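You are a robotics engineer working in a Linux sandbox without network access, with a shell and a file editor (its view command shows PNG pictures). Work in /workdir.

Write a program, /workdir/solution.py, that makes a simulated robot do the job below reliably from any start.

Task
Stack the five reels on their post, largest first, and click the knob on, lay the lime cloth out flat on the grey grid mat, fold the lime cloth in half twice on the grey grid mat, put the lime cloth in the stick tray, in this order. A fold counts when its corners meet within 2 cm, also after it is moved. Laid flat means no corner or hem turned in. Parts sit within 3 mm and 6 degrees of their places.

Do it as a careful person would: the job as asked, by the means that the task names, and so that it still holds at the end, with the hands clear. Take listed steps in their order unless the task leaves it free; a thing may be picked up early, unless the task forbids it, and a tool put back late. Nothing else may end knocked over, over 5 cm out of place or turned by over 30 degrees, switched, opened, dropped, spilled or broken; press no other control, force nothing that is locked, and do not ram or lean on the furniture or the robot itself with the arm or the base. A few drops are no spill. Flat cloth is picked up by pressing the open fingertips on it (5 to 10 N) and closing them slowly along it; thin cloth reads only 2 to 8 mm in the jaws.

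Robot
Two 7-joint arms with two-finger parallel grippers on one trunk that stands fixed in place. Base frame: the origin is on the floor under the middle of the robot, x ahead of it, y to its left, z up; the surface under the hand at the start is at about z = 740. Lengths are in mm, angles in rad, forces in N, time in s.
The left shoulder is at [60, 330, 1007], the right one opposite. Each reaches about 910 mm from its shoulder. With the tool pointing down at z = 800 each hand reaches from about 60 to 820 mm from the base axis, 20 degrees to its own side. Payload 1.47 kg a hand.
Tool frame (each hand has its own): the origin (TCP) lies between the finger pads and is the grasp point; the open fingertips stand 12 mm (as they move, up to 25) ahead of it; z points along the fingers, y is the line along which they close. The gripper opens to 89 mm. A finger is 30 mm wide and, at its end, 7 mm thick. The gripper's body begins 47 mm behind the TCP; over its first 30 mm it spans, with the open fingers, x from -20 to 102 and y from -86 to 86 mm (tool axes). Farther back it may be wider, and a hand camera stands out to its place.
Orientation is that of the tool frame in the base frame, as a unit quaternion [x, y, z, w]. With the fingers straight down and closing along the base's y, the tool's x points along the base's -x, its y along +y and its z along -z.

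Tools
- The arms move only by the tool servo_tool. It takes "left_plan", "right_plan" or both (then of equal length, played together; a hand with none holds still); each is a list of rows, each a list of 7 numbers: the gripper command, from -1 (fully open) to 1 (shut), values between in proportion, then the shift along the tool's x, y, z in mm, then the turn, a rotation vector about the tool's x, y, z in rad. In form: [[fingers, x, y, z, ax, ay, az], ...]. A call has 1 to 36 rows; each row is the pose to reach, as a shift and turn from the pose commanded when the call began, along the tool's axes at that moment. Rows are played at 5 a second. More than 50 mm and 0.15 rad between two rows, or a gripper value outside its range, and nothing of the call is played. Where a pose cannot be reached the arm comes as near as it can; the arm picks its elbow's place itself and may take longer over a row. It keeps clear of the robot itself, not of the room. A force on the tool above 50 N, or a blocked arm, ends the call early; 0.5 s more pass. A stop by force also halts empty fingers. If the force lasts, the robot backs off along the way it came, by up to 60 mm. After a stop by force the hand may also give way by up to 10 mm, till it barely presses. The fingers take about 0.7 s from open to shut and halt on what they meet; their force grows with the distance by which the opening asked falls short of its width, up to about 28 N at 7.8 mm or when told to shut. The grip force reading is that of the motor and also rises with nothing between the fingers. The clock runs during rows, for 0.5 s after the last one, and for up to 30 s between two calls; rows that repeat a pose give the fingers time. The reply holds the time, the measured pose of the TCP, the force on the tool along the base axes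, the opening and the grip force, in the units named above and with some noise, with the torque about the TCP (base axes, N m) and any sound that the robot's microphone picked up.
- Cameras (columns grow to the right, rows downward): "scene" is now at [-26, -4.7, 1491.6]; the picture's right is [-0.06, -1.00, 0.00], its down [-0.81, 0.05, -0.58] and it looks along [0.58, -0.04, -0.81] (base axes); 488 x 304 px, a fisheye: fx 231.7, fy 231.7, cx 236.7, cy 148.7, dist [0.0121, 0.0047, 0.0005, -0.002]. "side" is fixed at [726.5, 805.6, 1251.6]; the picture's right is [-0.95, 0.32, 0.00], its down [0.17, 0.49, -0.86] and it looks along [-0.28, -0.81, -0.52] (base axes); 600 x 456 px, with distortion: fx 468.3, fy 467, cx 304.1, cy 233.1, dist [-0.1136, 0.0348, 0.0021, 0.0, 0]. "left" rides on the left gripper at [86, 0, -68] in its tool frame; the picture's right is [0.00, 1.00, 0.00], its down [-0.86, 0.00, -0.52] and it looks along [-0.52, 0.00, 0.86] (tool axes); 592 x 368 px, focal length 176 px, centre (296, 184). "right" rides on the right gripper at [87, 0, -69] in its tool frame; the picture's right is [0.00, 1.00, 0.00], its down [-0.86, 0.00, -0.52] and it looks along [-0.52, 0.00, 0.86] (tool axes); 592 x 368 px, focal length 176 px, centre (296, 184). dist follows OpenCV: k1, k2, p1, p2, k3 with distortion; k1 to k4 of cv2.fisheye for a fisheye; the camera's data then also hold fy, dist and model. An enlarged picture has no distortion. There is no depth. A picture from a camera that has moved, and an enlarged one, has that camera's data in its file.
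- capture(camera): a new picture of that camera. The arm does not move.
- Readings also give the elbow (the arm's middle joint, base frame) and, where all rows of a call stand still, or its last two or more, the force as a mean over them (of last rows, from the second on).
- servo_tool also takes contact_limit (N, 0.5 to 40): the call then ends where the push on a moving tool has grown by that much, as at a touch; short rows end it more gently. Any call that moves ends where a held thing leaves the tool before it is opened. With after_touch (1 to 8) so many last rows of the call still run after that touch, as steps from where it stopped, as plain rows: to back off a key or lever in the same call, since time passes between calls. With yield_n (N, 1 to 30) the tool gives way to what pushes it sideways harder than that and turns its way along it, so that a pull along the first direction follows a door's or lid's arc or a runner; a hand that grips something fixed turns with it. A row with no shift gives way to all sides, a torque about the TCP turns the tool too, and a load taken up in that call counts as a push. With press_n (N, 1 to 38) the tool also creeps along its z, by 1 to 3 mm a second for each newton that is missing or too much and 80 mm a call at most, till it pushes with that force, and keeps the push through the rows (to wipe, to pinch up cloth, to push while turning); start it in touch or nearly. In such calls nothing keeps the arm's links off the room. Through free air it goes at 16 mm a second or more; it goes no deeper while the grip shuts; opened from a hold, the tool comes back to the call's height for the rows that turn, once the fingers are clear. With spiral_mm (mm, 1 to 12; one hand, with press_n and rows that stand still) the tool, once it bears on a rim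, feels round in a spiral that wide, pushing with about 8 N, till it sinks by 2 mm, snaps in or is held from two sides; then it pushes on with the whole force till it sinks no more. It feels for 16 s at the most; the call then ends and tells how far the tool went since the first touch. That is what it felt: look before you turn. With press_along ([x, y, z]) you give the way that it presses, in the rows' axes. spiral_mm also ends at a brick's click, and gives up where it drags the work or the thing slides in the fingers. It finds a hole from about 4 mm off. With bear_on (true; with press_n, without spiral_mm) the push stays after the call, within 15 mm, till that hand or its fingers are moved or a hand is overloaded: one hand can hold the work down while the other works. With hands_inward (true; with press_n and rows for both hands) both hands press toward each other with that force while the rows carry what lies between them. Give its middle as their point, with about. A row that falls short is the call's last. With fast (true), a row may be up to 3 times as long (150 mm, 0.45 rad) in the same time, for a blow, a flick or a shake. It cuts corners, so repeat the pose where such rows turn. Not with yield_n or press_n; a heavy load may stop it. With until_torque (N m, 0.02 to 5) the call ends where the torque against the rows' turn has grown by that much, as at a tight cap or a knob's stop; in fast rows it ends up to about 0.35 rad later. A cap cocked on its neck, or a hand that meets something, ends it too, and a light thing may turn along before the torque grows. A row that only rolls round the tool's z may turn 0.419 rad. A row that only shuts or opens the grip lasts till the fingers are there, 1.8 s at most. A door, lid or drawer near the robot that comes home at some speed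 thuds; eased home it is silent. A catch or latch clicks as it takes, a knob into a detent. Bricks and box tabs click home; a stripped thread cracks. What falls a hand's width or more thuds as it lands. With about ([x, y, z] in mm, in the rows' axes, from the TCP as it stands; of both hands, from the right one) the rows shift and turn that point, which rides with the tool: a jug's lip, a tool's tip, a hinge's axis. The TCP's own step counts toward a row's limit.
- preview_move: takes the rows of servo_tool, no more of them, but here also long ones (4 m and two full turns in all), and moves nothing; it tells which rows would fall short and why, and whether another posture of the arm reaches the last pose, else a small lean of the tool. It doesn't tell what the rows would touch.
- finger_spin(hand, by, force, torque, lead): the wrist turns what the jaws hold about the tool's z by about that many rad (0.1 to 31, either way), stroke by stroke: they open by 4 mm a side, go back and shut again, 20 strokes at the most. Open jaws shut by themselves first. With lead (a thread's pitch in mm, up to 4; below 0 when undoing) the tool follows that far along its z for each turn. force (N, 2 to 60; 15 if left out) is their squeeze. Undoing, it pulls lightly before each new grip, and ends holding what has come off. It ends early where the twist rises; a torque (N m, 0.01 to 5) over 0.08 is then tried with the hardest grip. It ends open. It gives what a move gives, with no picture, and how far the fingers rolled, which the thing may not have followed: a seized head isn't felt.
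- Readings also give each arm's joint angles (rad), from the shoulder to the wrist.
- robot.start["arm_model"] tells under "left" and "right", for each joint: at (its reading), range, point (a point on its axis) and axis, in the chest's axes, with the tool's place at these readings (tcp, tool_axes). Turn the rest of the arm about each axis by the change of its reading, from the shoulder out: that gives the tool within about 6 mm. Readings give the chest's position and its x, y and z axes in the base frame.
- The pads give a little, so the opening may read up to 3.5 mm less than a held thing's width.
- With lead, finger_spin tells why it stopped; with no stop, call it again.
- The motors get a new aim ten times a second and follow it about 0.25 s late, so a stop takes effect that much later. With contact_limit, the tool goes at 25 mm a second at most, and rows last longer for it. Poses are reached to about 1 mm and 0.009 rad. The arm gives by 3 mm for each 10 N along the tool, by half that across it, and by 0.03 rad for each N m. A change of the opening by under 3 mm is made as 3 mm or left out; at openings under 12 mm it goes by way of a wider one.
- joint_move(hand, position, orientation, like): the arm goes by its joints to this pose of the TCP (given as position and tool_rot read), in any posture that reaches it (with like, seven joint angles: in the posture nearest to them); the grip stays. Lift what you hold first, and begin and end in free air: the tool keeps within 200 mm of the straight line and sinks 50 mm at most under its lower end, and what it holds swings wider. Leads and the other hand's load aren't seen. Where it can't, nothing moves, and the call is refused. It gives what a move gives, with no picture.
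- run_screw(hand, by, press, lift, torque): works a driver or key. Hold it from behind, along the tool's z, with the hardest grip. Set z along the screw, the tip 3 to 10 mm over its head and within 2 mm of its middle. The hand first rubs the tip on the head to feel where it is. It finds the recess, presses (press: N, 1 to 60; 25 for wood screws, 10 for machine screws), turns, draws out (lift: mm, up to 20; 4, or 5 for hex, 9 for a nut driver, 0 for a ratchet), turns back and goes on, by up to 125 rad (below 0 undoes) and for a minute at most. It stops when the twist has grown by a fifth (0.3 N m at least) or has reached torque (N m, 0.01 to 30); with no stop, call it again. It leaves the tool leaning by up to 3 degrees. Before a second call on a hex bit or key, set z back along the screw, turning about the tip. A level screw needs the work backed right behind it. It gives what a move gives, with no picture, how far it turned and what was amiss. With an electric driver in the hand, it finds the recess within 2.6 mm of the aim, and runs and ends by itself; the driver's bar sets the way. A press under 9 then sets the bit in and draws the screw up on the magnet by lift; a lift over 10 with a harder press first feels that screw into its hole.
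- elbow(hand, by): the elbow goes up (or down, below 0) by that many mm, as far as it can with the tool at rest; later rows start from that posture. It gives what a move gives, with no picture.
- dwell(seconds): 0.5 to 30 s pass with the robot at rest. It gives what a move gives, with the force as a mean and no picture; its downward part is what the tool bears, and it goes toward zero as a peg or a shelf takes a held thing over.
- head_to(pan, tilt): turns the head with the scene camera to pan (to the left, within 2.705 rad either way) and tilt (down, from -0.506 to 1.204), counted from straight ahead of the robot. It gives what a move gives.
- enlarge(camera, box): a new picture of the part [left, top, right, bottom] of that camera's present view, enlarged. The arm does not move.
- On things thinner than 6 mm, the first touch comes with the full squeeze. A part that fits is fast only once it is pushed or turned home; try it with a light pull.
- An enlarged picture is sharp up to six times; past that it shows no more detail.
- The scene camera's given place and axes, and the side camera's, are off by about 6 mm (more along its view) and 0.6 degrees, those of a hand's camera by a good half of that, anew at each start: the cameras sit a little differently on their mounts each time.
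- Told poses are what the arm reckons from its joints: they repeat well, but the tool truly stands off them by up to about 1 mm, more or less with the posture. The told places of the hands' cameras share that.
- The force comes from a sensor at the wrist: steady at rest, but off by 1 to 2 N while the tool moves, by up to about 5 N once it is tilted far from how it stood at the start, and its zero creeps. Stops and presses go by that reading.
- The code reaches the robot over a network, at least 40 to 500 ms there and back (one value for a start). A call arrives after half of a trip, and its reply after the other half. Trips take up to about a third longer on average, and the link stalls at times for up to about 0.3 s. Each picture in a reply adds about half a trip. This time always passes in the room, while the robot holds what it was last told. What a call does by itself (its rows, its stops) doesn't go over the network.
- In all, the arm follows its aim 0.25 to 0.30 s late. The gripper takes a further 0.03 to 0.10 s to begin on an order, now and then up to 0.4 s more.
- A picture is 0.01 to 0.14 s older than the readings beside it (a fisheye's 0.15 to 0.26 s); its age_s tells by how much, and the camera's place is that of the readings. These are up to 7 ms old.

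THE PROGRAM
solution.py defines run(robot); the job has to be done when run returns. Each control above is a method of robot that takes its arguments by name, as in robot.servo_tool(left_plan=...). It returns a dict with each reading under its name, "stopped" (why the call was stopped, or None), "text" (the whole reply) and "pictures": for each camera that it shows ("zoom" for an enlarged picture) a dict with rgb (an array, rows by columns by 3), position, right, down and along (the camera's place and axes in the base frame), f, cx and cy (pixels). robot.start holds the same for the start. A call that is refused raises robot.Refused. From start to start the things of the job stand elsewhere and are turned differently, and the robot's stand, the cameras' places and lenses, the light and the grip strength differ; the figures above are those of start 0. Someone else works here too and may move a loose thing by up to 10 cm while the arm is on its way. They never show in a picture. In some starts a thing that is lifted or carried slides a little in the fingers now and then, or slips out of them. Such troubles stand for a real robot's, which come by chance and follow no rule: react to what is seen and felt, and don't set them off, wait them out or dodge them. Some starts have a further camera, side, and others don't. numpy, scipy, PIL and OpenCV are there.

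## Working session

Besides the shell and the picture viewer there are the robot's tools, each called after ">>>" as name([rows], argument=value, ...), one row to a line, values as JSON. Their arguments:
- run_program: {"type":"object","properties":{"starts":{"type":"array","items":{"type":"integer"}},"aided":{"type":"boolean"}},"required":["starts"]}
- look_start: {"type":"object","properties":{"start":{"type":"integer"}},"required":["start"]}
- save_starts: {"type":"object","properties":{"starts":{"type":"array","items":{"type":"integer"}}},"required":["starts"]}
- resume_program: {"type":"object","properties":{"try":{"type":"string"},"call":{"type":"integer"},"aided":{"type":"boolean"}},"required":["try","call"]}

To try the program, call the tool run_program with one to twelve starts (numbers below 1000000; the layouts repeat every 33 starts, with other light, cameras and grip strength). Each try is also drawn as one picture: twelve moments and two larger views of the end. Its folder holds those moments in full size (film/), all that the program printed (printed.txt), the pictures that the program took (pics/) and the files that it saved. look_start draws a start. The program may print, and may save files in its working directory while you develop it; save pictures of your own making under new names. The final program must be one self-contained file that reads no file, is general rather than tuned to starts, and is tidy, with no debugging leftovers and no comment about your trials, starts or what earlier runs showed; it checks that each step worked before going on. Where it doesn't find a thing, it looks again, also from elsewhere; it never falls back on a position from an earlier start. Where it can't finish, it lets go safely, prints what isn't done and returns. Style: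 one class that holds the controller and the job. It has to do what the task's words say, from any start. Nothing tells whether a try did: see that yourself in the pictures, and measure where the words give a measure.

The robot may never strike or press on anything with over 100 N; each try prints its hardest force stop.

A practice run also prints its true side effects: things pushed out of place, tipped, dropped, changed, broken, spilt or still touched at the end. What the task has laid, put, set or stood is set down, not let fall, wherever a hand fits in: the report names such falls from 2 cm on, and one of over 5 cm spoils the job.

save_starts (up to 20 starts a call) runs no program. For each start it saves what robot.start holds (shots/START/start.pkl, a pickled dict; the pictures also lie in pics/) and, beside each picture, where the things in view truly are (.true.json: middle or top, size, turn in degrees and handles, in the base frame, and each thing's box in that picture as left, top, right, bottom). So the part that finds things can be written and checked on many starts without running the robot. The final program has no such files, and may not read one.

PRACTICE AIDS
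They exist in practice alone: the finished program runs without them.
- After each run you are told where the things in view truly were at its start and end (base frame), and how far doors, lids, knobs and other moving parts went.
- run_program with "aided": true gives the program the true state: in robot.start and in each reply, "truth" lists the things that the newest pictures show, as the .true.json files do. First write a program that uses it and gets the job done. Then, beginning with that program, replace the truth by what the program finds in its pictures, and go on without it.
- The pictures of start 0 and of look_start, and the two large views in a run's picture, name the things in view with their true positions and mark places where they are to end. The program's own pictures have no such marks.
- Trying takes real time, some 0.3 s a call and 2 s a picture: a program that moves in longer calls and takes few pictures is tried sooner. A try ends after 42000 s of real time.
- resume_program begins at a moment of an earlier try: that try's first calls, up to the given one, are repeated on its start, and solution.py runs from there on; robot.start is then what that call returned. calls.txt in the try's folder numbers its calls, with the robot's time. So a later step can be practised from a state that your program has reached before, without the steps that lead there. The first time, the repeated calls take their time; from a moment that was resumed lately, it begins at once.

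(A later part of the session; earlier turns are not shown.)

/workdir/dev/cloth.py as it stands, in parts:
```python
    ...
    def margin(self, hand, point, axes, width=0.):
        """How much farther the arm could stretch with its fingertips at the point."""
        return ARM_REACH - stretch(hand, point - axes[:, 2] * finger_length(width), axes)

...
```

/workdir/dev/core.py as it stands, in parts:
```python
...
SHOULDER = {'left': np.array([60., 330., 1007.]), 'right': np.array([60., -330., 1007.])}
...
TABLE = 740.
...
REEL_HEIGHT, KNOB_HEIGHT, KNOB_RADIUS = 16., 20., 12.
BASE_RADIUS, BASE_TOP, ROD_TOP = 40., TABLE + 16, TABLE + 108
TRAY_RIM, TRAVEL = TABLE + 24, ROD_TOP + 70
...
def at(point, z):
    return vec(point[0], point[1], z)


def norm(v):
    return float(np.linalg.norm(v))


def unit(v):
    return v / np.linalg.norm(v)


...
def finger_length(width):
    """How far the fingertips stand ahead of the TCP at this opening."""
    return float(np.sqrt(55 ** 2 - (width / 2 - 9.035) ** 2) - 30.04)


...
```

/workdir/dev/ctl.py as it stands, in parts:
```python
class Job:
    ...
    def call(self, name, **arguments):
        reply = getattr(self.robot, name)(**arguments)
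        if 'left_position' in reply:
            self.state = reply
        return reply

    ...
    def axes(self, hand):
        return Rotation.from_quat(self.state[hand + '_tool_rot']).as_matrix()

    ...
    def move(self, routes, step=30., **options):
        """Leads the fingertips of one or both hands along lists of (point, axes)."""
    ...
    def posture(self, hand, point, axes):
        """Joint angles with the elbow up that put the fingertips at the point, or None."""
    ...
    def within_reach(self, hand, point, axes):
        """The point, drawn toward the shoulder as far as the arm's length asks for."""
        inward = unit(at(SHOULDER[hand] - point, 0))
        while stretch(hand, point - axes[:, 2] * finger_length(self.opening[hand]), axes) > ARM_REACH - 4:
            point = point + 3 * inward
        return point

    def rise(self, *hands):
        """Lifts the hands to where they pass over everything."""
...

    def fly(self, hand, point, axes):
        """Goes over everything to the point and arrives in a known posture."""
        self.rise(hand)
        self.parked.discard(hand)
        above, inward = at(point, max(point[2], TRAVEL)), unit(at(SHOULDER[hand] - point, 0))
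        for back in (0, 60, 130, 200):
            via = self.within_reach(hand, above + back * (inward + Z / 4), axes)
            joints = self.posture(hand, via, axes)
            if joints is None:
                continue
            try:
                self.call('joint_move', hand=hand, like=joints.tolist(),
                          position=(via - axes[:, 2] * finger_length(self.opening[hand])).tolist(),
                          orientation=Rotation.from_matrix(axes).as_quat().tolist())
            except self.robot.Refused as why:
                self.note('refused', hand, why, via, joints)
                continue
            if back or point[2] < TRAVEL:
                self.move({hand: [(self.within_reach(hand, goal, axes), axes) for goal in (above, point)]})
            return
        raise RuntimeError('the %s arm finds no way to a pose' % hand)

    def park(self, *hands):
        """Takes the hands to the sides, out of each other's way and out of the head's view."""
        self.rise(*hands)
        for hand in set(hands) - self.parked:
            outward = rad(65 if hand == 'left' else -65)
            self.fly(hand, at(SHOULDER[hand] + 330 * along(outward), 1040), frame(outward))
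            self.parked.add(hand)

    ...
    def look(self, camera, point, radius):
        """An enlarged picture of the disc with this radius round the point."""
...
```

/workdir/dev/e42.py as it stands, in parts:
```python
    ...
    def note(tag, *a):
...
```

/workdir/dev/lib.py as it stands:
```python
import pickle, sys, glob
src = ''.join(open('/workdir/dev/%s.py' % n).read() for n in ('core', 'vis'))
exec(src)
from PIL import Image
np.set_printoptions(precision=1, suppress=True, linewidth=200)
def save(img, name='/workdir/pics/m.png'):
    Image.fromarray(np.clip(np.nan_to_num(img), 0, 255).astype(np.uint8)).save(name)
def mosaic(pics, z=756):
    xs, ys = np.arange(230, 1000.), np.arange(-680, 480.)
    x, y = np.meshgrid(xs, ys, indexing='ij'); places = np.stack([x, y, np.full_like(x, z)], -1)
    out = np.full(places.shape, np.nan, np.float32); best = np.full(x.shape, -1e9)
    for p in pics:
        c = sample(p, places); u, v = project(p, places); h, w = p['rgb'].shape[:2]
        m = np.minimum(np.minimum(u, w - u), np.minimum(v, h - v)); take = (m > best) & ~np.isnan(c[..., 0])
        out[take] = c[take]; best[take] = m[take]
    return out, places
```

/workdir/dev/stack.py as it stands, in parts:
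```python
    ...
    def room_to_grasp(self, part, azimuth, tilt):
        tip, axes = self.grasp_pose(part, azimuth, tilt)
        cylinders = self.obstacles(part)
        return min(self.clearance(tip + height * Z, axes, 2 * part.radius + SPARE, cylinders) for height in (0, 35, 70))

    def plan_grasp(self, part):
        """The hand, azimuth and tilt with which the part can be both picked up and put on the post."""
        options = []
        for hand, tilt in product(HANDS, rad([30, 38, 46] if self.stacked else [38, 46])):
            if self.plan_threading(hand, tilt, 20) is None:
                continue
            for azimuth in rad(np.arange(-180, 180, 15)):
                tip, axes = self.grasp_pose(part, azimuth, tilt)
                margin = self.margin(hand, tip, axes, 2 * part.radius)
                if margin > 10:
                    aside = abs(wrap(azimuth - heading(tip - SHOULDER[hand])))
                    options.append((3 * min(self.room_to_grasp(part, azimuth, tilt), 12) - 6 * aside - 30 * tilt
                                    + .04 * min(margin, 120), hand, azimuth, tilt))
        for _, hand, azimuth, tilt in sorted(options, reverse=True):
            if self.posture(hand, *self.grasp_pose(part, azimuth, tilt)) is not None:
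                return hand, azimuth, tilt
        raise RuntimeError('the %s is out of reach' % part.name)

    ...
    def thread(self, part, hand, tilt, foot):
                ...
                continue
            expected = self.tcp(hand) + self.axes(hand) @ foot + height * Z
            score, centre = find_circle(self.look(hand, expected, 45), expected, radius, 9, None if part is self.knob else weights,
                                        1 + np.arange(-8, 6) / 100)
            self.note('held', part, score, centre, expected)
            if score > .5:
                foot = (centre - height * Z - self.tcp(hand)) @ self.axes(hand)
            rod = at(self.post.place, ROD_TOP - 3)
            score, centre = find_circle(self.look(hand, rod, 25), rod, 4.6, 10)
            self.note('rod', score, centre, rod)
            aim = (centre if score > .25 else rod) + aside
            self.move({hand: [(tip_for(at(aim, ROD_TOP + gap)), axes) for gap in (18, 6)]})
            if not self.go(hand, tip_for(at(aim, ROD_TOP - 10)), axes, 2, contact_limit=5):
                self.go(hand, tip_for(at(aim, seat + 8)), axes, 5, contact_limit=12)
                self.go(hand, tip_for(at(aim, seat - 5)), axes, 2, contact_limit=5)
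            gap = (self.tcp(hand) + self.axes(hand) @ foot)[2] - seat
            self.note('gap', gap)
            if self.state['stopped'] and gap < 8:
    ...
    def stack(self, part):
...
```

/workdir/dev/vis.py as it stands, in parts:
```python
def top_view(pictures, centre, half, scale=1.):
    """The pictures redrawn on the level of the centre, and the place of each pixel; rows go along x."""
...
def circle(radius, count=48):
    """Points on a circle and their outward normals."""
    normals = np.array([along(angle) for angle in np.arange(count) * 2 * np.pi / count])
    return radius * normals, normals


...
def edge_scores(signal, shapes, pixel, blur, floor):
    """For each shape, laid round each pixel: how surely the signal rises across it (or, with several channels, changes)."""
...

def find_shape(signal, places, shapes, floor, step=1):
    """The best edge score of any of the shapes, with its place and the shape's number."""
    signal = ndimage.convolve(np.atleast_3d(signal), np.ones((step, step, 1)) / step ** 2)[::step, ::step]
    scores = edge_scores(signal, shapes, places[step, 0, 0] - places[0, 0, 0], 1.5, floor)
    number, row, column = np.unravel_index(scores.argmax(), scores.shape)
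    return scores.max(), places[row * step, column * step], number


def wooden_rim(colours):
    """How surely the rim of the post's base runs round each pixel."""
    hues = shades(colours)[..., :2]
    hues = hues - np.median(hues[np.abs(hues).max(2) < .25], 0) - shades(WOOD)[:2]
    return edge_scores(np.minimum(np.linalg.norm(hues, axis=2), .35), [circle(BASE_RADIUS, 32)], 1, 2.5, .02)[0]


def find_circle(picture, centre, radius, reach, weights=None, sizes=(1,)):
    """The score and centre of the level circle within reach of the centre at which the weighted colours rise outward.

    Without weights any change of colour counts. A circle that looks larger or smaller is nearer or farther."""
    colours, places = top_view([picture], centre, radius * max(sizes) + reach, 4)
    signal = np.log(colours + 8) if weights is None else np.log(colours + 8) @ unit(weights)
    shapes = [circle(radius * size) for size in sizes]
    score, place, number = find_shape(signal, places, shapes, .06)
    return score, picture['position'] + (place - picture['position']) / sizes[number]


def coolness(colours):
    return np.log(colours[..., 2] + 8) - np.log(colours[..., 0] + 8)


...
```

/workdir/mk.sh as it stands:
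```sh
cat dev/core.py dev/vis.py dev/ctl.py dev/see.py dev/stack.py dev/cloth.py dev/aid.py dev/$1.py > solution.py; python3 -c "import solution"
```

```bash
cd /workdir && ls runs | tail -30; cat shots/0/pics/000_scene.true.json | python3 -c "
import json,sys
for t in json.load(sys.stdin)['things']: print(t)
"
```

```text
056_start15
056_start18
056_start20
056_start28
057_start0
057_start13
057_start15
057_start18
057_start20
057_start28
057_start31
057_start9
058_start1
058_start16
058_start2
058_start22
058_start23
058_start30
058_start4
058_start6
058_start7
059_start20
059_start22
059_start28
059_start31
060_start14
060_start20
060_start22
060_start28
060_start31
{'name': 'ribbon post', 'centre': [324.0, 98.0, 794.0], 'size': [80.0, 80.0, 108.0], 'yaw': 93.0, 'tilt': 0, 'foot_top_z': [740.0, 848.0], 'box': [190, 179, 213, 205]}
{'name': 'purple satin reel', 'centre': [602.0, -403.0, 748.0], 'size': [58.0, 57.0, 16.0], 'yaw': -164.0, 'tilt': 0, 'foot_top_z': [740.0, 756.0], 'box': [311, 123, 325, 135]}
{'name': 'orange satin reel', 'centre': [531.0, 229.0, 748.0], 'size': [51.0, 50.0, 16.0], 'yaw': 4.0, 'tilt': 0, 'foot_top_z': [740.0, 756.0], 'box': [165, 141, 178, 154]}
{'name': 'red satin reel', 'centre': [585.0, -292.0, 748.0], 'size': [44.0, 43.0, 16.0], 'yaw': 173.0, 'tilt': 0, 'foot_top_z': [740.0, 756.0], 'box': [289, 127, 300, 137]}
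{'name': 'teal satin reel', 'centre': [460.0, 216.0, 748.0], 'size': [37.0, 36.0, 16.0], 'yaw': -11.0, 'tilt': 0, 'foot_top_z': [740.0, 756.0], 'box': [167, 157, 177, 167]}
{'name': 'pink satin reel', 'centre': [362.0, -7.0, 748.0], 'size': [30.0, 29.0, 16.0], 'yaw': -25.0, 'tilt': 0, 'foot_top_z': [740.0, 756.0], 'box': [227, 178, 234, 188]}
{'name': 'post knob', 'centre': [659.0, -323.0, 750.0], 'size': [24.0, 24.0, 20.0], 'yaw': 85.0, 'tilt': 0, 'foot_top_z': [740.0, 760.0]}
{'name': 'lime cloth', 'centre': [669.0, -48.0, 742.0], 'corners': [[505.0, 102.0, 743.0], [520.0, -200.0, 743.0], [823.0, -191.0, 743.0], [808.0, 111.0, 745.0]], 'top_z': 745.0, 'own_corners': [[505.0, 102.0, 743.0], [520.0, -200.0, 743.0], [823.0, -191.0, 743.0], [808.0, 111.0, 745.0]], 'lies_open': 1.0, 'box': [201, 96, 276, 153]}
{'name': 'grey grid mat', 'top': [635.0, -55.0, 742.0], 'size': [372.0, 372.0], 'yaw': 90.0}
{'name': 'stick tray', 'top': [735.0, 290.0, 744.0], 'size': [208.0, 208.0], 'yaw': -85.0}
{'name': 'stick tray', 'centre': [735.0, 290.0, 752.0], 'size': [230.0, 230.0, 24.0], 'yaw': -85.0, 'tilt': 0, 'foot_top_z': [740.0, 764.0], 'box': [138, 92, 188, 135]}
```

```bash
cd /workdir && cat > /tmp/rod.py <<'E'
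exec(open('/workdir/dev/lib.py').read())
ims=[]
for f in sorted(glob.glob('runs/059_*/shots.pkl')+glob.glob('runs/060_*/shots.pkl')):
    for s in pickle.load(open(f,'rb')):
        if s['tag']==25:
            t=at(s['T']['ribbon post']['centre'],ROD_TOP-3)
            c,p=top_view([s['pic']],s['at'],16,5)
            c=np.nan_to_num(c).copy()
            u=((t-p[0,0])[:2]*5).astype(int)
            cv2.circle(c,(int(u[1]),int(u[0])),2,(0,0,255),-1)
            ims.append(c)
print(len(ims))
while len(ims)%8: ims.append(ims[0]*0)
save(np.vstack([np.hstack(ims[i:i+8]) for i in range(0,len(ims),8)]))
E
python3 /tmp/rod.py
```

```text
73
```

View /workdir/pics/m.png

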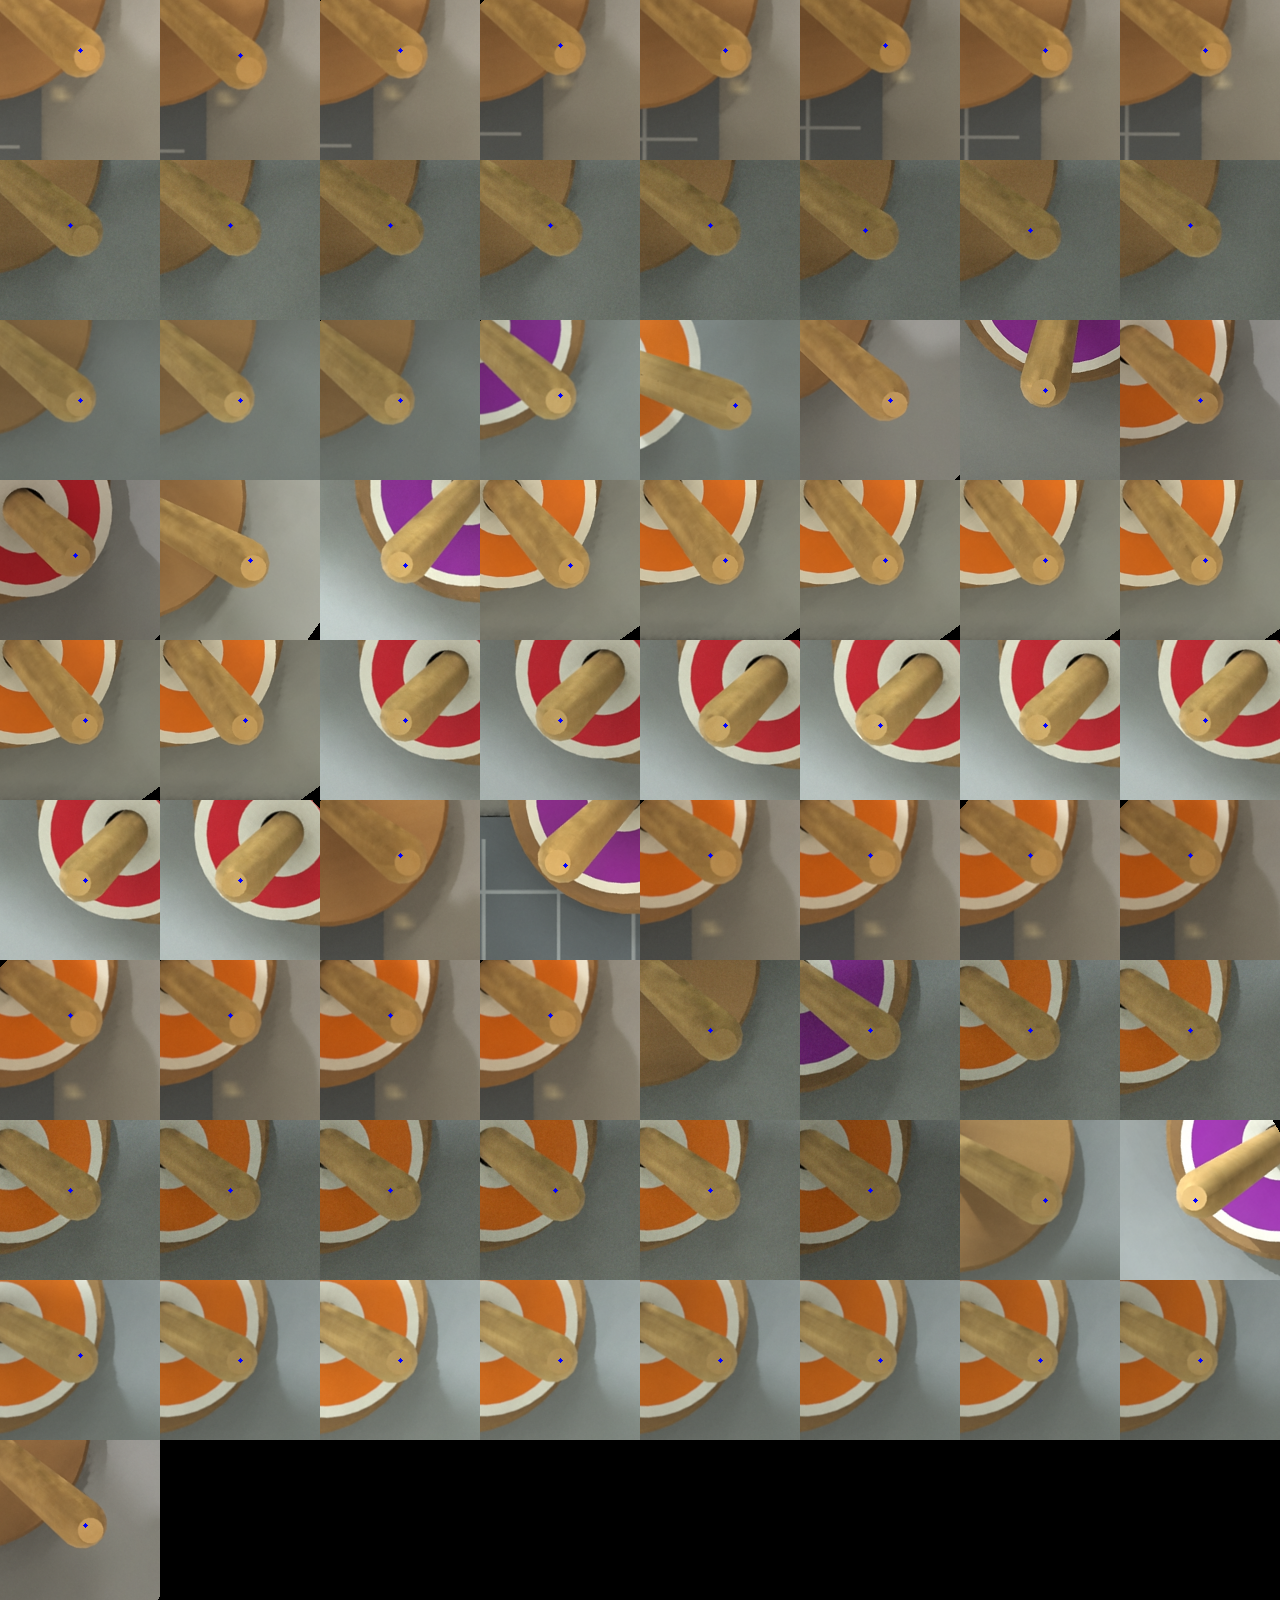

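```bash
cd /workdir && python3 - <<'E'
s=open('dev/vis.py').read()
old=s[s.index("def find_shape"):s.index("def wooden_rim")]
new='''def find_shape(signal, places, shapes, floor, step=1, reach=np.inf):
    """The best edge score of any of the shapes within reach of the view's middle, with its place and the shape's number."""
    signal = ndimage.convolve(np.atleast_3d(signal), np.ones((step, step, 1)) / step ** 2)[::step, ::step]
    places = places[::step, ::step]
    scores = edge_scores(signal, shapes, places[1, 0, 0] - places[0, 0, 0], 1.5, floor)
    scores *= np.linalg.norm(places - places.mean((0, 1)), axis=2) < reach
    number, row, column = np.unravel_index(scores.argmax(), scores.shape)
    return scores.max(), places[row, column], number


'''
s=s.replace(old,new)
s=s.replace("score, place, number = find_shape(signal, places, shapes, .06)","score, place, number = find_shape(signal, places, shapes, .06, reach=reach)")
s=s.replace('''def coolness(colours):''','''def find_rod(picture, tip):
    """The score and place of the rod's round end near the tip; its shaft is seen running toward the camera."""
    away = unit(at(tip - picture['position'], 0))
    points, normals = circle(ROD_RADIUS)
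    far, side = normals @ away > 0, np.cross(Z, away)
    flanks = [(ROD_RADIUS * normal - run * away, normal) for normal in (side, -side) for run in range(1, 8)]
    shape = [np.vstack([end[far], flank]) for end, flank in zip((points, normals), zip(*flanks))]
    colours, places = top_view([picture], tip, 20, 4)
    return find_shape(np.log(colours + 8), places, [shape], .06, reach=7)[:2]


def coolness(colours):''')
open('dev/vis.py','w').write(s)
s=open('dev/core.py').read()
s=s.replace("BASE_RADIUS, BASE_TOP, ROD_TOP = 40., TABLE + 16, TABLE + 108","BASE_RADIUS, BASE_TOP, ROD_RADIUS, ROD_TOP = 40., TABLE + 16, 4.6, TABLE + 108")
open('dev/core.py','w').write(s)
E
cat > /tmp/rod.py <<'E'
exec(open('/workdir/dev/lib.py').read())
for f in sorted(glob.glob('runs/059_*/shots.pkl')+glob.glob('runs/060_*/shots.pkl')):
    o=[]
    for s in pickle.load(open(f,'rb')):
        if s['tag']==25:
            t=at(s['T']['ribbon post']['centre'],ROD_TOP-3)
            sc,p=find_rod(s['pic'],s['at']); o.append('%.2f %s%s'%(sc,(p-t)[:2],(s['at']-t)[:2].round().astype(int)))
    print(f[5:16],*o[:3],*o[3::3],sep='|')
E
python3 /tmp/rod.py
```

```text
059_start20|0.52 [0.8 0. ][6 0]|0.54 [2.2 0.5][5 0]|0.52 [1.  0.8][6 0]|0.50 [1.5 0.2][7 0]|0.52 [0.8 0.8][ 6 -1]
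059_start22|0.57 [1.5 1.8][3 2]|0.56 [1.5 1.5][3 2]|0.56 [1.2 2. ][3 2]|0.55 [1.5 1.8][3 2]|0.55 [1.2 1.5][2 2]
059_start28|0.61 [-0.2 -1.5][0 0]|0.60 [-0.2 -1.8][0 0]|0.61 [ 0.2 -1.8][0 0]|0.66 [ 0.2 -1.5][1 0]
059_start31|0.64 [-0.5 -0.8][ 0 -2]|0.64 [-1.2 -0.2][ 2 -1]|0.67 [0. 0.][0 0]|0.70 [-0.5 -0.8][1 1]
060_start14|0.62 [ 0.8 -0.8][ 0 -2]|0.67 [-1.2 -0.2][-1 -1]|0.65 [ 0.  -0.8][-1 -2]|0.66 [ 0. -1.][ 0 -1]|0.66 [ 0.2 -1.2][ 0 -1]|0.68 [-0.8 -0.2][ 0 -1]|0.67 [-0.8 -0.2][-1  0]|0.67 [-0.5 -0.5][ 0 -1]
060_start20|0.44 [1.2 0.5][5 0]|0.71 [-1.  -0.8][ 3 -1]|0.65 [1.2 1.5][5 2]|0.64 [1.2 1.5][5 2]|0.63 [1.2 1.5][5 2]|0.64 [1.2 1.5][5 2]
060_start22|0.55 [1.5 1.8][2 2]|0.67 [1.2 1.5][2 2]|0.66 [1.2 1.2][2 2]|0.67 [1.5 1.5][2 2]|0.67 [1.2 1.5][2 2]|0.69 [1.5 1.5][2 2]
060_start28|0.55 [ 0.2 -1.2][ 0 -1]|0.68 [-1.2  0.8][0 1]|0.68 [ 0.8 -1. ][1 0]|0.69 [-0.2 -1.2][0 0]|0.69 [-0.2 -1.2][0 0]|0.69 [-0.2 -1.2][0 0]
060_start31|0.65 [-0.2 -0.5][-1 -1]
```

```bash
cd /workdir && sed -i 's/\[shape\], .06, reach=7)/[shape], .06, reach=10)/' dev/vis.py && python3 /tmp/rod.py | cut -c1-150; cat runs/060_start31/printed.txt | cut -c1-260; tail -22 runs/060_start31/calls.txt | cut -c1-200; python3 -c "
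import pickle,numpy as np
m=pickle.load(open('shots/0/start.pkl','rb'))['arm_model']
for h in m: print(h, np.array(m[h]['range']).round(2).tolist())
"
```

```text
059_start20|0.52 [0.8 0. ][6 0]|0.54 [2.2 0.5][5 0]|0.52 [1.  0.8][6 0]|0.50 [1.5 0.2][7 0]|0.52 [0.8 0.8][ 6 -1]
059_start22|0.57 [1.5 1.8][3 2]|0.56 [1.5 1.5][3 2]|0.56 [1.2 2. ][3 2]|0.55 [1.5 1.8][3 2]|0.55 [1.2 1.5][2 2]
059_start28|0.61 [-0.2 -1.5][0 0]|0.60 [-0.2 -1.8][0 0]|0.61 [ 0.2 -1.8][0 0]|0.66 [ 0.2 -1.5][1 0]
059_start31|0.64 [-0.5 -0.8][ 0 -2]|0.64 [-1.2 -0.2][ 2 -1]|0.67 [0. 0.][0 0]|0.70 [-0.5 -0.8][1 1]
060_start14|0.62 [ 0.8 -0.8][ 0 -2]|0.67 [-1.2 -0.2][-1 -1]|0.65 [ 0.  -0.8][-1 -2]|0.66 [ 0. -1.][ 0 -1]|0.66 [ 0.2 -1.2][ 0 -1]|0.68 [-0.8 -0.2][ 0 
060_start20|0.44 [1.2 0.5][5 0]|0.71 [-1.  -0.8][ 3 -1]|0.65 [1.2 1.5][5 2]|0.64 [1.2 1.5][5 2]|0.63 [1.2 1.5][5 2]|0.64 [1.2 1.5][5 2]
060_start22|0.55 [1.5 1.8][2 2]|0.67 [1.2 1.5][2 2]|0.66 [1.2 1.2][2 2]|0.67 [1.5 1.5][2 2]|0.67 [1.2 1.5][2 2]|0.69 [1.5 1.5][2 2]
060_start28|0.55 [ 0.2 -1.2][ 0 -1]|0.68 [-1.2  0.8][0 1]|0.68 [ 0.8 -1. ][1 0]|0.69 [-0.2 -1.2][0 0]|0.69 [-0.2 -1.2][0 0]|0.69 [-0.2 -1.2][0 0]
060_start31|0.65 [-0.2 -0.5][-1 -1]
tray 0.63 [-1.  2.] mat [-3.  2.]
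pur r -15/38 r86 | 0.84 [-1.5 -0.3] held 0.85 [0.2 1.4 0. ] err [-0.6  0.  -0. ] rod 0.43 [-0.1 -0.3] gap 0.1
REFUSED left it found no way there; nothing moved [454.6 208.6 918. ] [ 0.3 -0.5  0.   2.8  0.   0.3 -0. ] [-1.  -0.7  1.1  2.4 -2.  -0.9  2.1]
REFUSED left it found no way there; nothing moved [397.2 226.3 933. ] [ 0.3 -0.8  0.   3.   0.   0.5 -0. ] [-1.  -0.7  1.1  2.4 -2.  -0.9  2.1]
REFUSED left it found no way there; nothing moved [330.3 246.8 950.5] [ 0.3 -1.3  0.   3.1  0.   0.9 -0. ] [-1.  -0.7  1.1  2.4 -2.  -0.9  2.1]
REFUSED left it found no way there; nothing moved [263.4 267.4 968. ] [ 0.3 -1.8  0.   3.1  0.   1.3 -0. ] [-1.  -0.7  1.1  2.4 -2.  -0.9  2.1]
ora l -30/30 r86 | 0.86 [-1.1 -0.3] ERR RuntimeError('the left arm finds no way to a pose') ['stack', 'thread', 'fly']
58 104.1 s joint_move
59 105.5 s servo_tool
60 105.7 s enlarge
61 106.3 s enlarge
62 106.7 s enlarge
63 108.6 s servo_tool
64 111.2 s servo_tool
65 114.9 s servo_tool
66 117.2 s servo_tool
67 118.4 s servo_tool
68 119.6 s servo_tool
69 121.5 s servo_tool
70 125.6 s joint_move
71 127.1 s servo_tool
72 130.0 s joint_move
73 132.0 s servo_tool
74 132.3 s enlarge
75 132.8 s enlarge
76 134.3 s servo_tool
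77 136.6 s servo_tool
78 138.4 s servo_tool
79 141.3 s servo_tool
left [[-3.05, 3.05], [-2.02, 2.06], [-3.05, 3.05], [-0.05, 3.16], [-3.05, 3.05], [-1.66, 3.11], [-3.05, 3.05]]
right [[-3.05, 3.05], [-2.02, 2.06], [-3.05, 3.05], [-0.05, 3.16], [-3.05, 3.05], [-1.66, 3.11], [-3.05, 3.05]]
```

```bash
cd /workdir && python3 - <<'E'
s=open('dev/ctl.py').read()
old=s[s.index("    def fly("):s.index("    def park(")]
new='''    def fly(self, hand, point, axes):
        """Goes over everything to the point and arrives, if it can, in the posture with the elbow up."""
        self.rise(hand)
        self.parked.discard(hand)
        above = at(point, max(point[2], TRAVEL))
        easier = unit(at(SHOULDER[hand] - point, 0)) * np.sign(250 - self.margin(hand, above, axes)) + Z / 4
        for elbow_up, detour in product((True, False), (0, 60, 130, 200)):
            via = self.within_reach(hand, above + detour * easier, axes)
            joints = self.posture(hand, via, axes)
            if joints is None:
                continue
            try:
                self.call('joint_move', hand=hand, **({'like': joints.tolist()} if elbow_up else {}),
                          position=(via - axes[:, 2] * finger_length(self.opening[hand])).tolist(),
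                          orientation=Rotation.from_matrix(axes).as_quat().tolist())
            except self.robot.Refused as why:
                self.note('refused', hand, why, via, joints)
                continue
            if detour or point[2] < TRAVEL:
                self.move({hand: [(self.within_reach(hand, goal, axes), axes) for goal in (above, point)]})
            return
        raise RuntimeError('the %s arm finds no way to a pose' % hand)

'''
s=s.replace(old,new)
open('dev/ctl.py','w').write(s)
s=open('dev/stack.py').read()
s=s.replace('''            score, centre = find_circle(self.look(hand, rod, 25), rod, 4.6, 10)
''','''            score, centre = find_rod(self.look(hand, rod, 30), rod)
''')
s=s.replace('''                    options.append((3 * min(self.room_to_grasp(part, azimuth, tilt), 12) - 6 * aside - 30 * tilt
                                    + .04 * min(margin, 120), hand, azimuth, tilt))''','''                    options.append((3 * min(self.room_to_grasp(part, azimuth, tilt), 12) - 6 * aside - 30 * tilt
                                    + .04 * min(margin, 120) - .1 * max(margin - 320, 0), hand, azimuth, tilt))''')
open('dev/stack.py','w').write(s)
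E
sh mk.sh e42
```

```text
(no output)
```

>>> run_program(starts=[14,20,22,28,31], aided=true)

```text
start 14: the program ran to its end; ended at 284 s after 207 calls; force stops 0; side effects: rc knob is still touched; picture: runs/061_start14/film.png
truly, at the start (base frame, mm): ribbon post middle [432.0, -61.0, 794.0], turned 46.0 degrees; purple satin reel middle [720.0, -356.0, 748.0], turned 94.0 degrees; orange satin reel middle [491.0, 296.0, 748.0], turned 160.0 degrees; red satin reel middle [445.0, -195.0, 748.0], turned 22.0 degrees; teal satin reel middle [407.0, 168.0, 748.0], turned -23.0 degrees; pink satin reel middle [396.0, -300.0, 748.0], turned -150.0 degrees; post knob middle [638.0, -350.0, 750.0], turned -24.0 degrees; lime cloth middle [672.0, -57.0, 754.0], its own corners [[574.0, 27.0, 743.0], [590.0, -185.0, 743.0], [780.0, -125.0, 743.0], [717.0, 66.0, 743.0]], 45% lying open; grey grid mat top [685.0, -55.0, 742.0], turned 90.0 degrees; stick tray top [715.0, 250.0, 745.0], turned -80.0 degrees; stick tray middle [715.0, 250.0, 753.0], turned -80.0 degrees
truly, at the end (base frame, mm): ribbon post middle [189.0, -604.0, 994.0], turned -54.0 degrees; purple satin reel middle [184.0, -593.0, 967.0], turned 50.0 degrees; orange satin reel middle [186.0, -599.0, 981.0], turned 35.0 degrees; red satin reel middle [190.0, -606.0, 996.0], turned -65.0 degrees; teal satin reel middle [193.0, -612.0, 1010.0], turned -148.0 degrees; pink satin reel middle [196.0, -619.0, 1024.0], turned 122.0 degrees; post knob middle [199.0, -626.0, 1042.0], turned -90.0 degrees; lime cloth middle [672.0, -57.0, 754.0], its own corners [[574.0, 27.0, 743.0], [590.0, -185.0, 743.0], [780.0, -125.0, 743.0], [717.0, 66.0, 743.0]], 45% lying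 open; grey grid mat top [685.0, -55.0, 742.0], turned 90.0 degrees; stick tray top [715.0, 250.0, 745.0], turned -80.0 degrees; stick tray middle [715.0, 250.0, 753.0], turned -80.0 degrees
truly, parts that move: brown shipping carton right bottom flap turns from 90 (shut) to 0 (open) degrees: -0 at the start, -0 to -0 on the way, -0 at the end; brown shipping carton back bottom flap turns from 90 (shut) to 0 (open) degrees: 0 at the start, 0 to 0 on the way, 0 at the end
tray 0.62 [-1. -1.] mat [ 0. -4.]
pur r 0/38 r44 | 0.84 [-1.  -1.8] held 0.86 [ 0.5 -1.   1.1] err [-0.3 -1.5  1.1] rod 0.61 [ 0.8 -1.2] gap 1.5
ora r 60/30 r49 | 0.85 [-0.1 -2.1] held 0.86 [ 1.1 -1.   1.1] err [-0.5 -1.6  0.8] rod 0.64 [ 0. -2.] gap 1.1
red l -60/30 r19 | 0.85 [-1.1  0.4] held 0.88 [-0.5 -1.3  2.3] err [-0.4 -0.2  2.3] rod 0.65 [-0.2 -1.5] gap 2.8
tea r 60/30 r99 | 0.84 [ 0.7 -2.8] held 0.86 [ 1.  -1.1  1.1] err [-0.  -2.3  1. ] rod 0.70 [ 0.5 -2.2] gap 1.0
pin l -60/30 r126 | 0.50 [-0.8 -0.3] held 0.74 [-0.4 -1.2  3.5] err [-0.1 -0.3  3.4] rod 0.72 [ 0.2 -1.8] gap 3.3
kno r 0/30 r243 | 0.54 [-2.2 -1.8] held 0.59 [2.9 0.2 5.7] err [ 1.7 -1.6  6.1] rod 0.70 [ 0.5 -2.5] gap 8.0
held 0.58 [0.2 1.7 5.4] err [ 1.9 -0.5 10.5] rod 0.72 [ 0.8 -2. ] gap 13.0
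ERR RuntimeError('the post is not to be seen') ['stack', 'thread', 'search']

start 20: the program ran to its end; ended at 279 s after 180 calls; force stops 0; side effects: none; picture: runs/061_start20/film.png
truly, at the start (base frame, mm): ribbon post middle [435.0, 60.0, 796.0], turned -76.0 degrees; purple satin reel middle [653.0, -374.0, 748.0], turned -37.0 degrees; orange satin reel middle [523.0, 171.0, 748.0], turned -86.0 degrees; red satin reel middle [356.0, -84.0, 748.0], turned -81.0 degrees; teal satin reel middle [445.0, 289.0, 748.0], turned -83.0 degrees; pink satin reel middle [861.0, -256.0, 748.0], turned -114.0 degrees; post knob middle [352.0, -408.0, 750.0], turned -128.0 degrees; lime cloth middle [658.0, -146.0, 742.0], its own corners [[457.0, -54.0, 743.0], [563.0, -337.0, 741.0], [849.0, -236.0, 741.0], [743.0, 47.0, 745.0]], 100% lying open; grey grid mat top [635.0, -105.0, 742.0], turned 90.0 degrees; stick tray top [701.0, 238.0, 744.0], turned -98.0 degrees
truly, at the end (base frame, mm): ribbon post middle [432.0, 58.0, 795.0], turned -76.0 degrees; purple satin reel middle [433.0, 57.0, 765.0], turned 8.0 degrees; orange satin reel middle [432.0, 58.0, 781.0], turned -107.0 degrees; red satin reel middle [432.0, 58.0, 797.0], turned -57.0 degrees; teal satin reel middle [431.0, 58.0, 813.0], turned -104.0 degrees; pink satin reel middle [431.0, 58.0, 829.0], turned -71.0 degrees; post knob middle [430.0, 58.0, 848.0], turned -103.0 degrees; lime cloth middle [658.0, -146.0, 742.0], its own corners [[457.0, -54.0, 743.0], [563.0, -337.0, 741.0], [849.0, -236.0, 741.0], [743.0, 47.0, 745.0]], 100% lying open; grey grid mat top [635.0, -105.0, 742.0], turned 90.0 degrees; stick tray top [701.0, 238.0, 744.0], turned -98.0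 degrees; brown shipping carton right bottom flap middle [412.0, 735.0, 745.0], turned to -0.0 degrees (shut 90.0, open 0.0); brown shipping carton back bottom flap middle [408.0, 770.0, 752.0], turned to 0.0 degrees (shut 90.0, open 0.0); red tape gun middle [466.0, 544.0, 769.0], turned 10.0 degrees
truly, parts that move: brown shipping carton right bottom flap turns from 90 (shut) to 0 (open) degrees: -0 at the start, -0 to -0 on the way, -0 at the end; brown shipping carton back bottom flap turns from 90 (shut) to 0 (open) degrees: 0 at the start, 0 to 0 on the way, 0 at the end; brown shipping carton back wall turns from 90 (shut) to 0 (open) degrees: 178 at the start, 178 to 178 on the way, 178 at the end
tray 0.60 [ 1. -1.] mat [2. 1.]
pur r 0/38 r184 | 0.83 [ 1.2 -0.8] held 0.85 [ 0.5 -0.7  1.2] err [1.9 0.1 1.1] rod 0.42 [1. 0.] gap 3.6
ora l -15/30 r23 | 0.86 [ 0.2 -0.8] held 0.86 [0.3 0.1 0. ] err [ 0.3 -0.2  0.3] rod 0.71 [-0.8  0. ] gap 1.8
red l -60/30 r61 | 0.89 [-0.6  0.2] held 0.88 [0.8 0.1 1.2] err [ 0.5 -0.6  1.4] rod 0.69 [-0.8 -0.5] gap 3.6
tea r 60/30 r95 | 0.84 [2.4 0.2] held 0.84 [ 0.4 -1.6  1.1] err [1.2 0.2 0.7] rod 0.66 [0.5 0.5] gap 3.2
pin r 0/30 r16 | 0.65 [ 1.2 -0.6] held 0.70 [ 0.1 -0.2  2.3] err [2.6 0.7 3. ] rod 0.74 [1.5 0.8] gap 4.2
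kno l -75/30 r314 | 0.58 [-0.5  1. ] held 0.64 [-1.8  1.7  1.2] err [-0.4  0.3  1.9] rod 0.69 [-0.8 -1. ] gap 5.6
press 14 None 849.9
press 24 snap 846.2
press 36 None 845.8

start 22: the program ran to its end; ended at 268 s after 181 calls; force stops 0; side effects: none; picture: runs/061_start22/film.png
truly, at the start (base frame, mm): ribbon post middle [395.0, -245.0, 794.0], turned 93.0 degrees; purple satin reel middle [550.0, -499.0, 748.0], turned -56.0 degrees; orange satin reel middle [385.0, -111.0, 748.0], turned -160.0 degrees; red satin reel middle [405.0, -333.0, 748.0], turned -122.0 degrees; teal satin reel middle [381.0, 47.0, 748.0], turned -11.0 degrees; pink satin reel middle [481.0, -330.0, 748.0], turned -99.0 degrees; post knob middle [720.0, -520.0, 750.0], turned 20.0 degrees; lime cloth middle [691.0, -236.0, 742.0], its own corners [[540.0, -74.0, 743.0], [530.0, -376.0, 743.0], [833.0, -392.0, 743.0], [843.0, -90.0, 745.0]], 100% lying open; grey grid mat top [685.0, -255.0, 742.0], turned 90.0 degrees; stick tray top [773.0, 78.0, 744.0], turned -95.0 degrees; stick tray middle [773.0, 78.0, 752.0], turned -95.0 degrees
truly, at the end (base frame, mm): ribbon post middle [396.0, -245.0, 794.0], turned 92.0 degrees; purple satin reel middle [396.0, -245.0, 764.0], turned 12.0 degrees; orange satin reel middle [396.0, -245.0, 780.0], turned -160.0 degrees; red satin reel middle [396.0, -245.0, 796.0], turned -173.0 degrees; teal satin reel middle [396.0, -245.0, 812.0], turned -1.0 degrees; pink satin reel middle [396.0, -245.0, 828.0], turned -84.0 degrees; post knob middle [397.0, -245.0, 848.0], turned 77.0 degrees; lime cloth middle [691.0, -236.0, 742.0], its own corners [[540.0, -74.0, 743.0], [530.0, -376.0, 743.0], [833.0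, -392.0, 743.0], [843.0, -90.0, 745.0]], 100% lying open; grey grid mat top [685.0, -255.0, 742.0], turned 90.0 degrees; stick tray top [773.0, 78.0, 744.0], turned -95.0 degrees; brown shipping carton back bottom flap middle [458.0, 620.0, 752.0], turned to 0.0 degrees (shut 90.0, open 0.0); brown shipping carton right bottom flap middle [462.0, 585.0, 745.0], turned to -0.0 degrees (shut 90.0, open 0.0); brown shipping carton front bottom flap middle [458.0, 790.0, 742.0], turned to 0.0 degrees (shut 90.0, open 0.0)
truly, parts that move: brown shipping carton back bottom flap turns from 90 (shut) to 0 (open) degrees: 0 at the start, 0 to 0 on the way, 0 at the end; brown shipping carton right bottom flap turns from 90 (shut) to 0 (open) degrees: -0 at the start, -0 to -0 on the way, -0 at the end; brown shipping carton front bottom flap turns from 90 (shut) to 0 (open) degrees: 0 at the start, 0 to 0 on the way, 0 at the end; brown shipping carton left bottom flap turns from 90 (shut) to 0 (open) degrees: 0 at the start, 0 to 0 on the way, 0 at the end
tray 0.64 [1. 0.] mat [3. 7.]
pur r -15/38 r91 | 0.84 [1.5 1.4] held 0.85 [ 0.2 -0.3  0. ] err [ 1.8  1.3 -0.5] rod 0.56 [1.8 1.8] gap 0.4
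ora l -60/30 r67 | 0.85 [0.2 0.7] held 0.86 [ 0.8 -0.2  1.1] err [0.5 0.6 1.4] rod 0.67 [0.2 0.5] gap 1.0
red r 105/30 r16 | 0.88 [1.4 1.2] held 0.88 [0.8 0.5 0. ] err [2.  0.9 0.4] rod 0.66 [1.5 1.8] gap -0.1
tea r 45/30 r189 | 0.86 [0.7 1.2] held 0.86 [ 1.2 -0.1  0. ] err [ 1.4  0.7 -0.3] rod 0.68 [1.2 1.8] gap -0.3
pin l -75/30 r13 | 0.64 [-0.3  0.9] held 0.75 [ 0.7 -0.7  2.2] err [1.  0.3 2.8] rod 0.75 [0.5 0.8] gap 2.4
kno r -15/30 r215 | 0.56 [-0.2  1. ] held 0.72 [2.2 1.4 3.7] err [1.5 0.8 4.3] rod 0.65 [1.2 1.8] gap 6.0
press 14 None 848.0
press 24 None 844.3
press 36 None 843.9

start 28: the program ran to its end; ended at 476 s after 290 calls; force stops 0; side effects: rc knob is still touched; picture: runs/061_start28/film.png
truly, at the start (base frame, mm): ribbon post middle [381.0, -201.0, 794.0], turned -102.0 degrees; purple satin reel middle [841.0, -571.0, 748.0], turned 166.0 degrees; orange satin reel middle [320.0, -40.0, 748.0], turned -173.0 degrees; red satin reel middle [899.0, -433.0, 748.0], turned -151.0 degrees; teal satin reel middle [495.0, 13.0, 748.0], turned -178.0 degrees; pink satin reel middle [768.0, -547.0, 748.0], turned 93.0 degrees; post knob middle [696.0, -520.0, 750.0], turned 30.0 degrees; lime cloth middle [671.0, -199.0, 742.0], its own corners [[488.0, -74.0, 743.0], [545.0, -371.0, 743.0], [844.0, -319.0, 741.0], [786.0, -23.0, 743.0]], 100% lying open; grey grid mat top [635.0, -255.0, 742.0], turned 90.0 degrees; stick tray top [665.0, 82.0, 744.0], turned -85.0 degrees; stick tray middle [665.0, 82.0, 752.0], turned -85.0 degrees; red tape gun middle [466.0, 394.0, 769.0], turned 10.0 degrees
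truly, at the end (base frame, mm): ribbon post middle [382.0, -201.0, 794.0], turned -102.0 degrees; purple satin reel middle [381.0, -202.0, 764.0], turned -119.0 degrees; orange satin reel middle [382.0, -202.0, 780.0], turned 114.0 degrees; red satin reel middle [382.0, -201.0, 796.0], turned -92.0 degrees; teal satin reel middle [382.0, -201.0, 812.0], turned 152.0 degrees; pink satin reel middle [382.0, -201.0, 828.0], turned 167.0 degrees; post knob middle [384.0, -202.0, 883.0], turned 150.0 degrees; lime cloth middle [671.0, -199.0, 742.0], its own corners [[488.0, -74.0, 743.0], [545.0, -371.0, 743.0], [844.0, -319.0, 741.0], [786.0, -23.0, 743.0]], 100% lying open; grey grid mat top [635.0, -255.0, 742.0], turned 90.0 degrees; stick tray top [665.0, 82.0, 744.0], turned -85.0 degrees; brown shipping carton back bottom flap middle [408.0, 620.0, 752.0], turned to 0.0 degrees (shut 90.0, open 0.0); brown shipping carton right bottom flap middle [412.0, 585.0, 745.0], turned to -0.0 degrees (shut 90.0, open 0.0); brown shipping carton front bottom flap middle [408.0, 790.0, 742.0], turned to 0.0 degrees (shut 90.0, open 0.0); brown shipping carton left bottom flap middle [412.0, 825.0, 749.0], turned to 0.0 degrees (shut 90.0, open 0.0); brown shipping carton back wall middle [502.0, 620.0, 752.0], turned to 178.0 degrees (shut 90.0, open 0.0); stick tray middle [665.0, 82.0, 752.0], turned -85.0 degrees
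truly, parts that move: brown shipping carton back bottom flap turns from 90 (shut) to 0 (open) degrees: 0 at the start, 0 to 0 on the way, 0 at the end; brown shipping carton right bottom flap turns from 90 (shut) to 0 (open) degrees: -0 at the start, -0 to -0 on the way, -0 at the end; brown shipping carton front bottom flap turns from 90 (shut) to 0 (open) degrees: 0 at the start, 0 to 0 on the way, 0 at the end; brown shipping carton left bottom flap turns from 90 (shut) to 0 (open) degrees: 0 at the start, 0 to 0 on the way, 0 at the end; brown shipping carton back wall turns from 90 (shut) to 0 (open) degrees: 178 at the start, 178 to 178 on the way, 178 at the end; brown shipping carton right wall turns from 90 (shut) to 0 (open) degrees: 2 at the start, 2 to 2 on the way, 2 at the end; brown shipping carton right top flap turns from 90 (shut) to 0 (open) degrees: -0 at the start, -0 to -0 on the way, -0 at the end
tray 0.42 [-143.  533.] mat [-1.  1.]
pur r -15/38 r47 | 0.83 [-0.5 -0.8] pur r -15/38 r25 | 0.83 [ 0.2 -1.3] held 0.84 [ 0.3 -1.5 -1.2] err [ 0.3 -1.1 -1.2] rod 0.58 [ 0.5 -1.2] gap -1.3
  stop: servo_tool stopped in row 6 (left hand): the held thing left the tool; the commanded pose i
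ora l 0/30 r89 | 0.86 [-1.1 -0. ] LOST orange reel
ora l 0/30 r86 | 0.86 [-0.8 -0. ] held 0.86 [-1.2 -0.2  0. ] err [-0.6  0.5 -0.2] rod 0.68 [-0.5  0. ] gap 0.1
red r 0/46 r17 | 0.86 [-0.3 -1.3] held 0.87 [-0.2 -1.2 -1.3] err [ 0.6 -1.3 -0.9] rod 0.67 [ 1.  -1.5] gap -0.1
tea l -30/30 r151 | 0.86 [-0.8 -0.1] held 0.86 [-0.7 -0.5 -1.2] err [-1.4  0.5 -0.5] rod 0.71 [-0.8  0.8] gap -1.3
pin r -15/30 r46 | 0.67 [-0.5 -1.3] held 0.72 [ 0.  -1.3  1.2] err [ 0.1 -0.6  1.6] rod 0.75 [ 0.8 -1.5] gap 1.5
  stop: servo_tool stopped in row 7 (right hand): the held thing left the tool; the commanded pose 
kno r -15/30 r194 | 0.57 [-1.8 -1. ] LOST knob
kno r -15/30 r71 | 0.43 [-0.5 -2.5] held 0.58 [ 0.4 -1.4  0. ] err [-0.9 -2.9 -3. ] rod 0.66 [ 0.5 -1.5] gap 9.8
held 0.58 [ 0.5 -0.2 -1.3] err [-0.5 -3.6 -4.3] rod 0.66 [ 0.8 -1.2] gap 8.5
held 0.59 [-0.2  0.2  1.3] err [-1.1 -3.5 -3.3] rod 0.65 [-0.2 -1.8] gap 10.0
held 0.58 [-0.3 -0.2 -1.3] err [-1.4 -3.7 -5. ] rod 0.66 [-0.2 -1.5] gap 8.5
held 0.60 [-0.2 -0.   1.3] err [-0.5 -3.3 -3.3] rod 0.66 [-0.2 -1.2] gap 9.9
held 0.58 [ 0.5 -0.2 -1.3] err [-1.  -3.8 -4.2] rod 0.66 [-0.2 -1.2] gap 8.5
held 0.59 [-0.2 -0.   1.3] err [-1.1 -3.7 -3.1] rod 0.67 [-0.2 -1.5] gap 9.7
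held 0.58 [-0.3 -0.2 -1.3] err [-1.7 -3.5 -4.3] rod 0.67 [-0.5 -1.8] gap 8.6
ERR RuntimeError('the knob does not go on the rod') ['stack', 'thread']

start 31: the program ran to its end; ended at 292 s after 179 calls; force stops 0; side effects: none; picture: runs/061_start31/film.png
truly, at the start (base frame, mm): ribbon post middle [545.0, 182.0, 794.0], turned 145.0 degrees; purple satin reel middle [739.0, -493.0, 748.0], turned 63.0 degrees; orange satin reel middle [403.0, 109.0, 748.0], turned -113.0 degrees; red satin reel middle [575.0, -569.0, 748.0], turned -120.0 degrees; teal satin reel middle [537.0, 75.0, 748.0], turned -162.0 degrees; pink satin reel middle [432.0, -204.0, 748.0], turned -16.0 degrees; post knob middle [442.0, -432.0, 750.0], turned 39.0 degrees; lime cloth middle [716.0, -242.0, 742.0], its own corners [[541.0, -105.0, 743.0], [579.0, -405.0, 741.0], [881.0, -373.0, 743.0], [843.0, -73.0, 745.0]], 100% lying open; grey grid mat top [685.0, -205.0, 742.0], turned 90.0 degrees; stick tray top [775.0, 133.0, 744.0], turned -86.0 degrees; red tape gun middle [516.0, 444.0, 769.0], turned 10.0 degrees
truly, at the end (base frame, mm): ribbon post middle [547.0, 183.0, 794.0], turned 145.0 degrees; purple satin reel middle [547.0, 183.0, 764.0], turned 125.0 degrees; orange satin reel middle [547.0, 182.0, 780.0], turned -102.0 degrees; red satin reel middle [546.0, 183.0, 796.0], turned -43.0 degrees; teal satin reel middle [547.0, 183.0, 812.0], turned -160.0 degrees; pink satin reel middle [546.0, 183.0, 828.0], turned 27.0 degrees; post knob middle [547.0, 183.0, 847.0], turned 24.0 degrees; lime cloth middle [716.0, -242.0, 742.0], its own corners [[541.0, -105.0, 743.0], [579.0, -405.0, 741.0], [881.0, -373.0, 743.0], [843.0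, -73.0, 745.0]], 100% lying open; grey grid mat top [685.0, -205.0, 742.0], turned 90.0 degrees; stick tray top [775.0, 133.0, 744.0], turned -86.0 degrees; brown shipping carton back bottom flap middle [458.0, 670.0, 752.0], turned to 0.0 degrees (shut 90.0, open 0.0); brown shipping carton right bottom flap middle [462.0, 635.0, 745.0], turned to -0.0 degrees (shut 90.0, open 0.0)
truly, parts that move: brown shipping carton back bottom flap turns from 90 (shut) to 0 (open) degrees: 0 at the start, 0 to 0 on the way, 0 at the end; brown shipping carton right bottom flap turns from 90 (shut) to 0 (open) degrees: -0 at the start, -0 to -0 on the way, -0 at the end
tray 0.63 [-1.  2.] mat [-3.  2.]
pur r -15/38 r86 | 0.84 [-1.5 -0.1] held 0.85 [0.3 1.5 1.2] err [-0.8 -0.2  1. ] rod 0.64 [-0.2 -0.2] gap 1.1
ora r 45/30 r79 | 0.84 [-0.8 -0.3] held 0.86 [-0.6  1.6  1.2] err [ 0.2 -0.1  0.6] rod 0.67 [-0.5  0. ] gap 1.0
red r -30/30 r106 | 0.87 [-1.3 -0.8] held 0.88 [-0.7  2.   0. ] err [-0.1  0.3  0.1] rod 0.66 [-0.5 -0.2] gap 0.4
tea r 45/30 r35 | 0.86 [-0.8  0.2] held 0.86 [-0.6  0.7  0. ] err [-0.6 -0.3  0.6] rod 0.69 [-0.2  0.2] gap 0.2
pin l -60/30 r187 | 0.70 [-1.3 -0.6] held 0.77 [ 0.5 -0.9  2.2] err [ 0.1 -0.1  1.7] rod 0.77 [-0.5  0. ] gap 2.3
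kno r 60/30 r468 | 0.57 [-1.  -0.8] held 0.66 [-0.3  1.3  4.9] err [-1.2  0.1  4.6] rod 0.69 [-0.5  0.2] gap 7.0
press 14 None 848.8
press 24 snap 844.6
press 36 None 844.7
```

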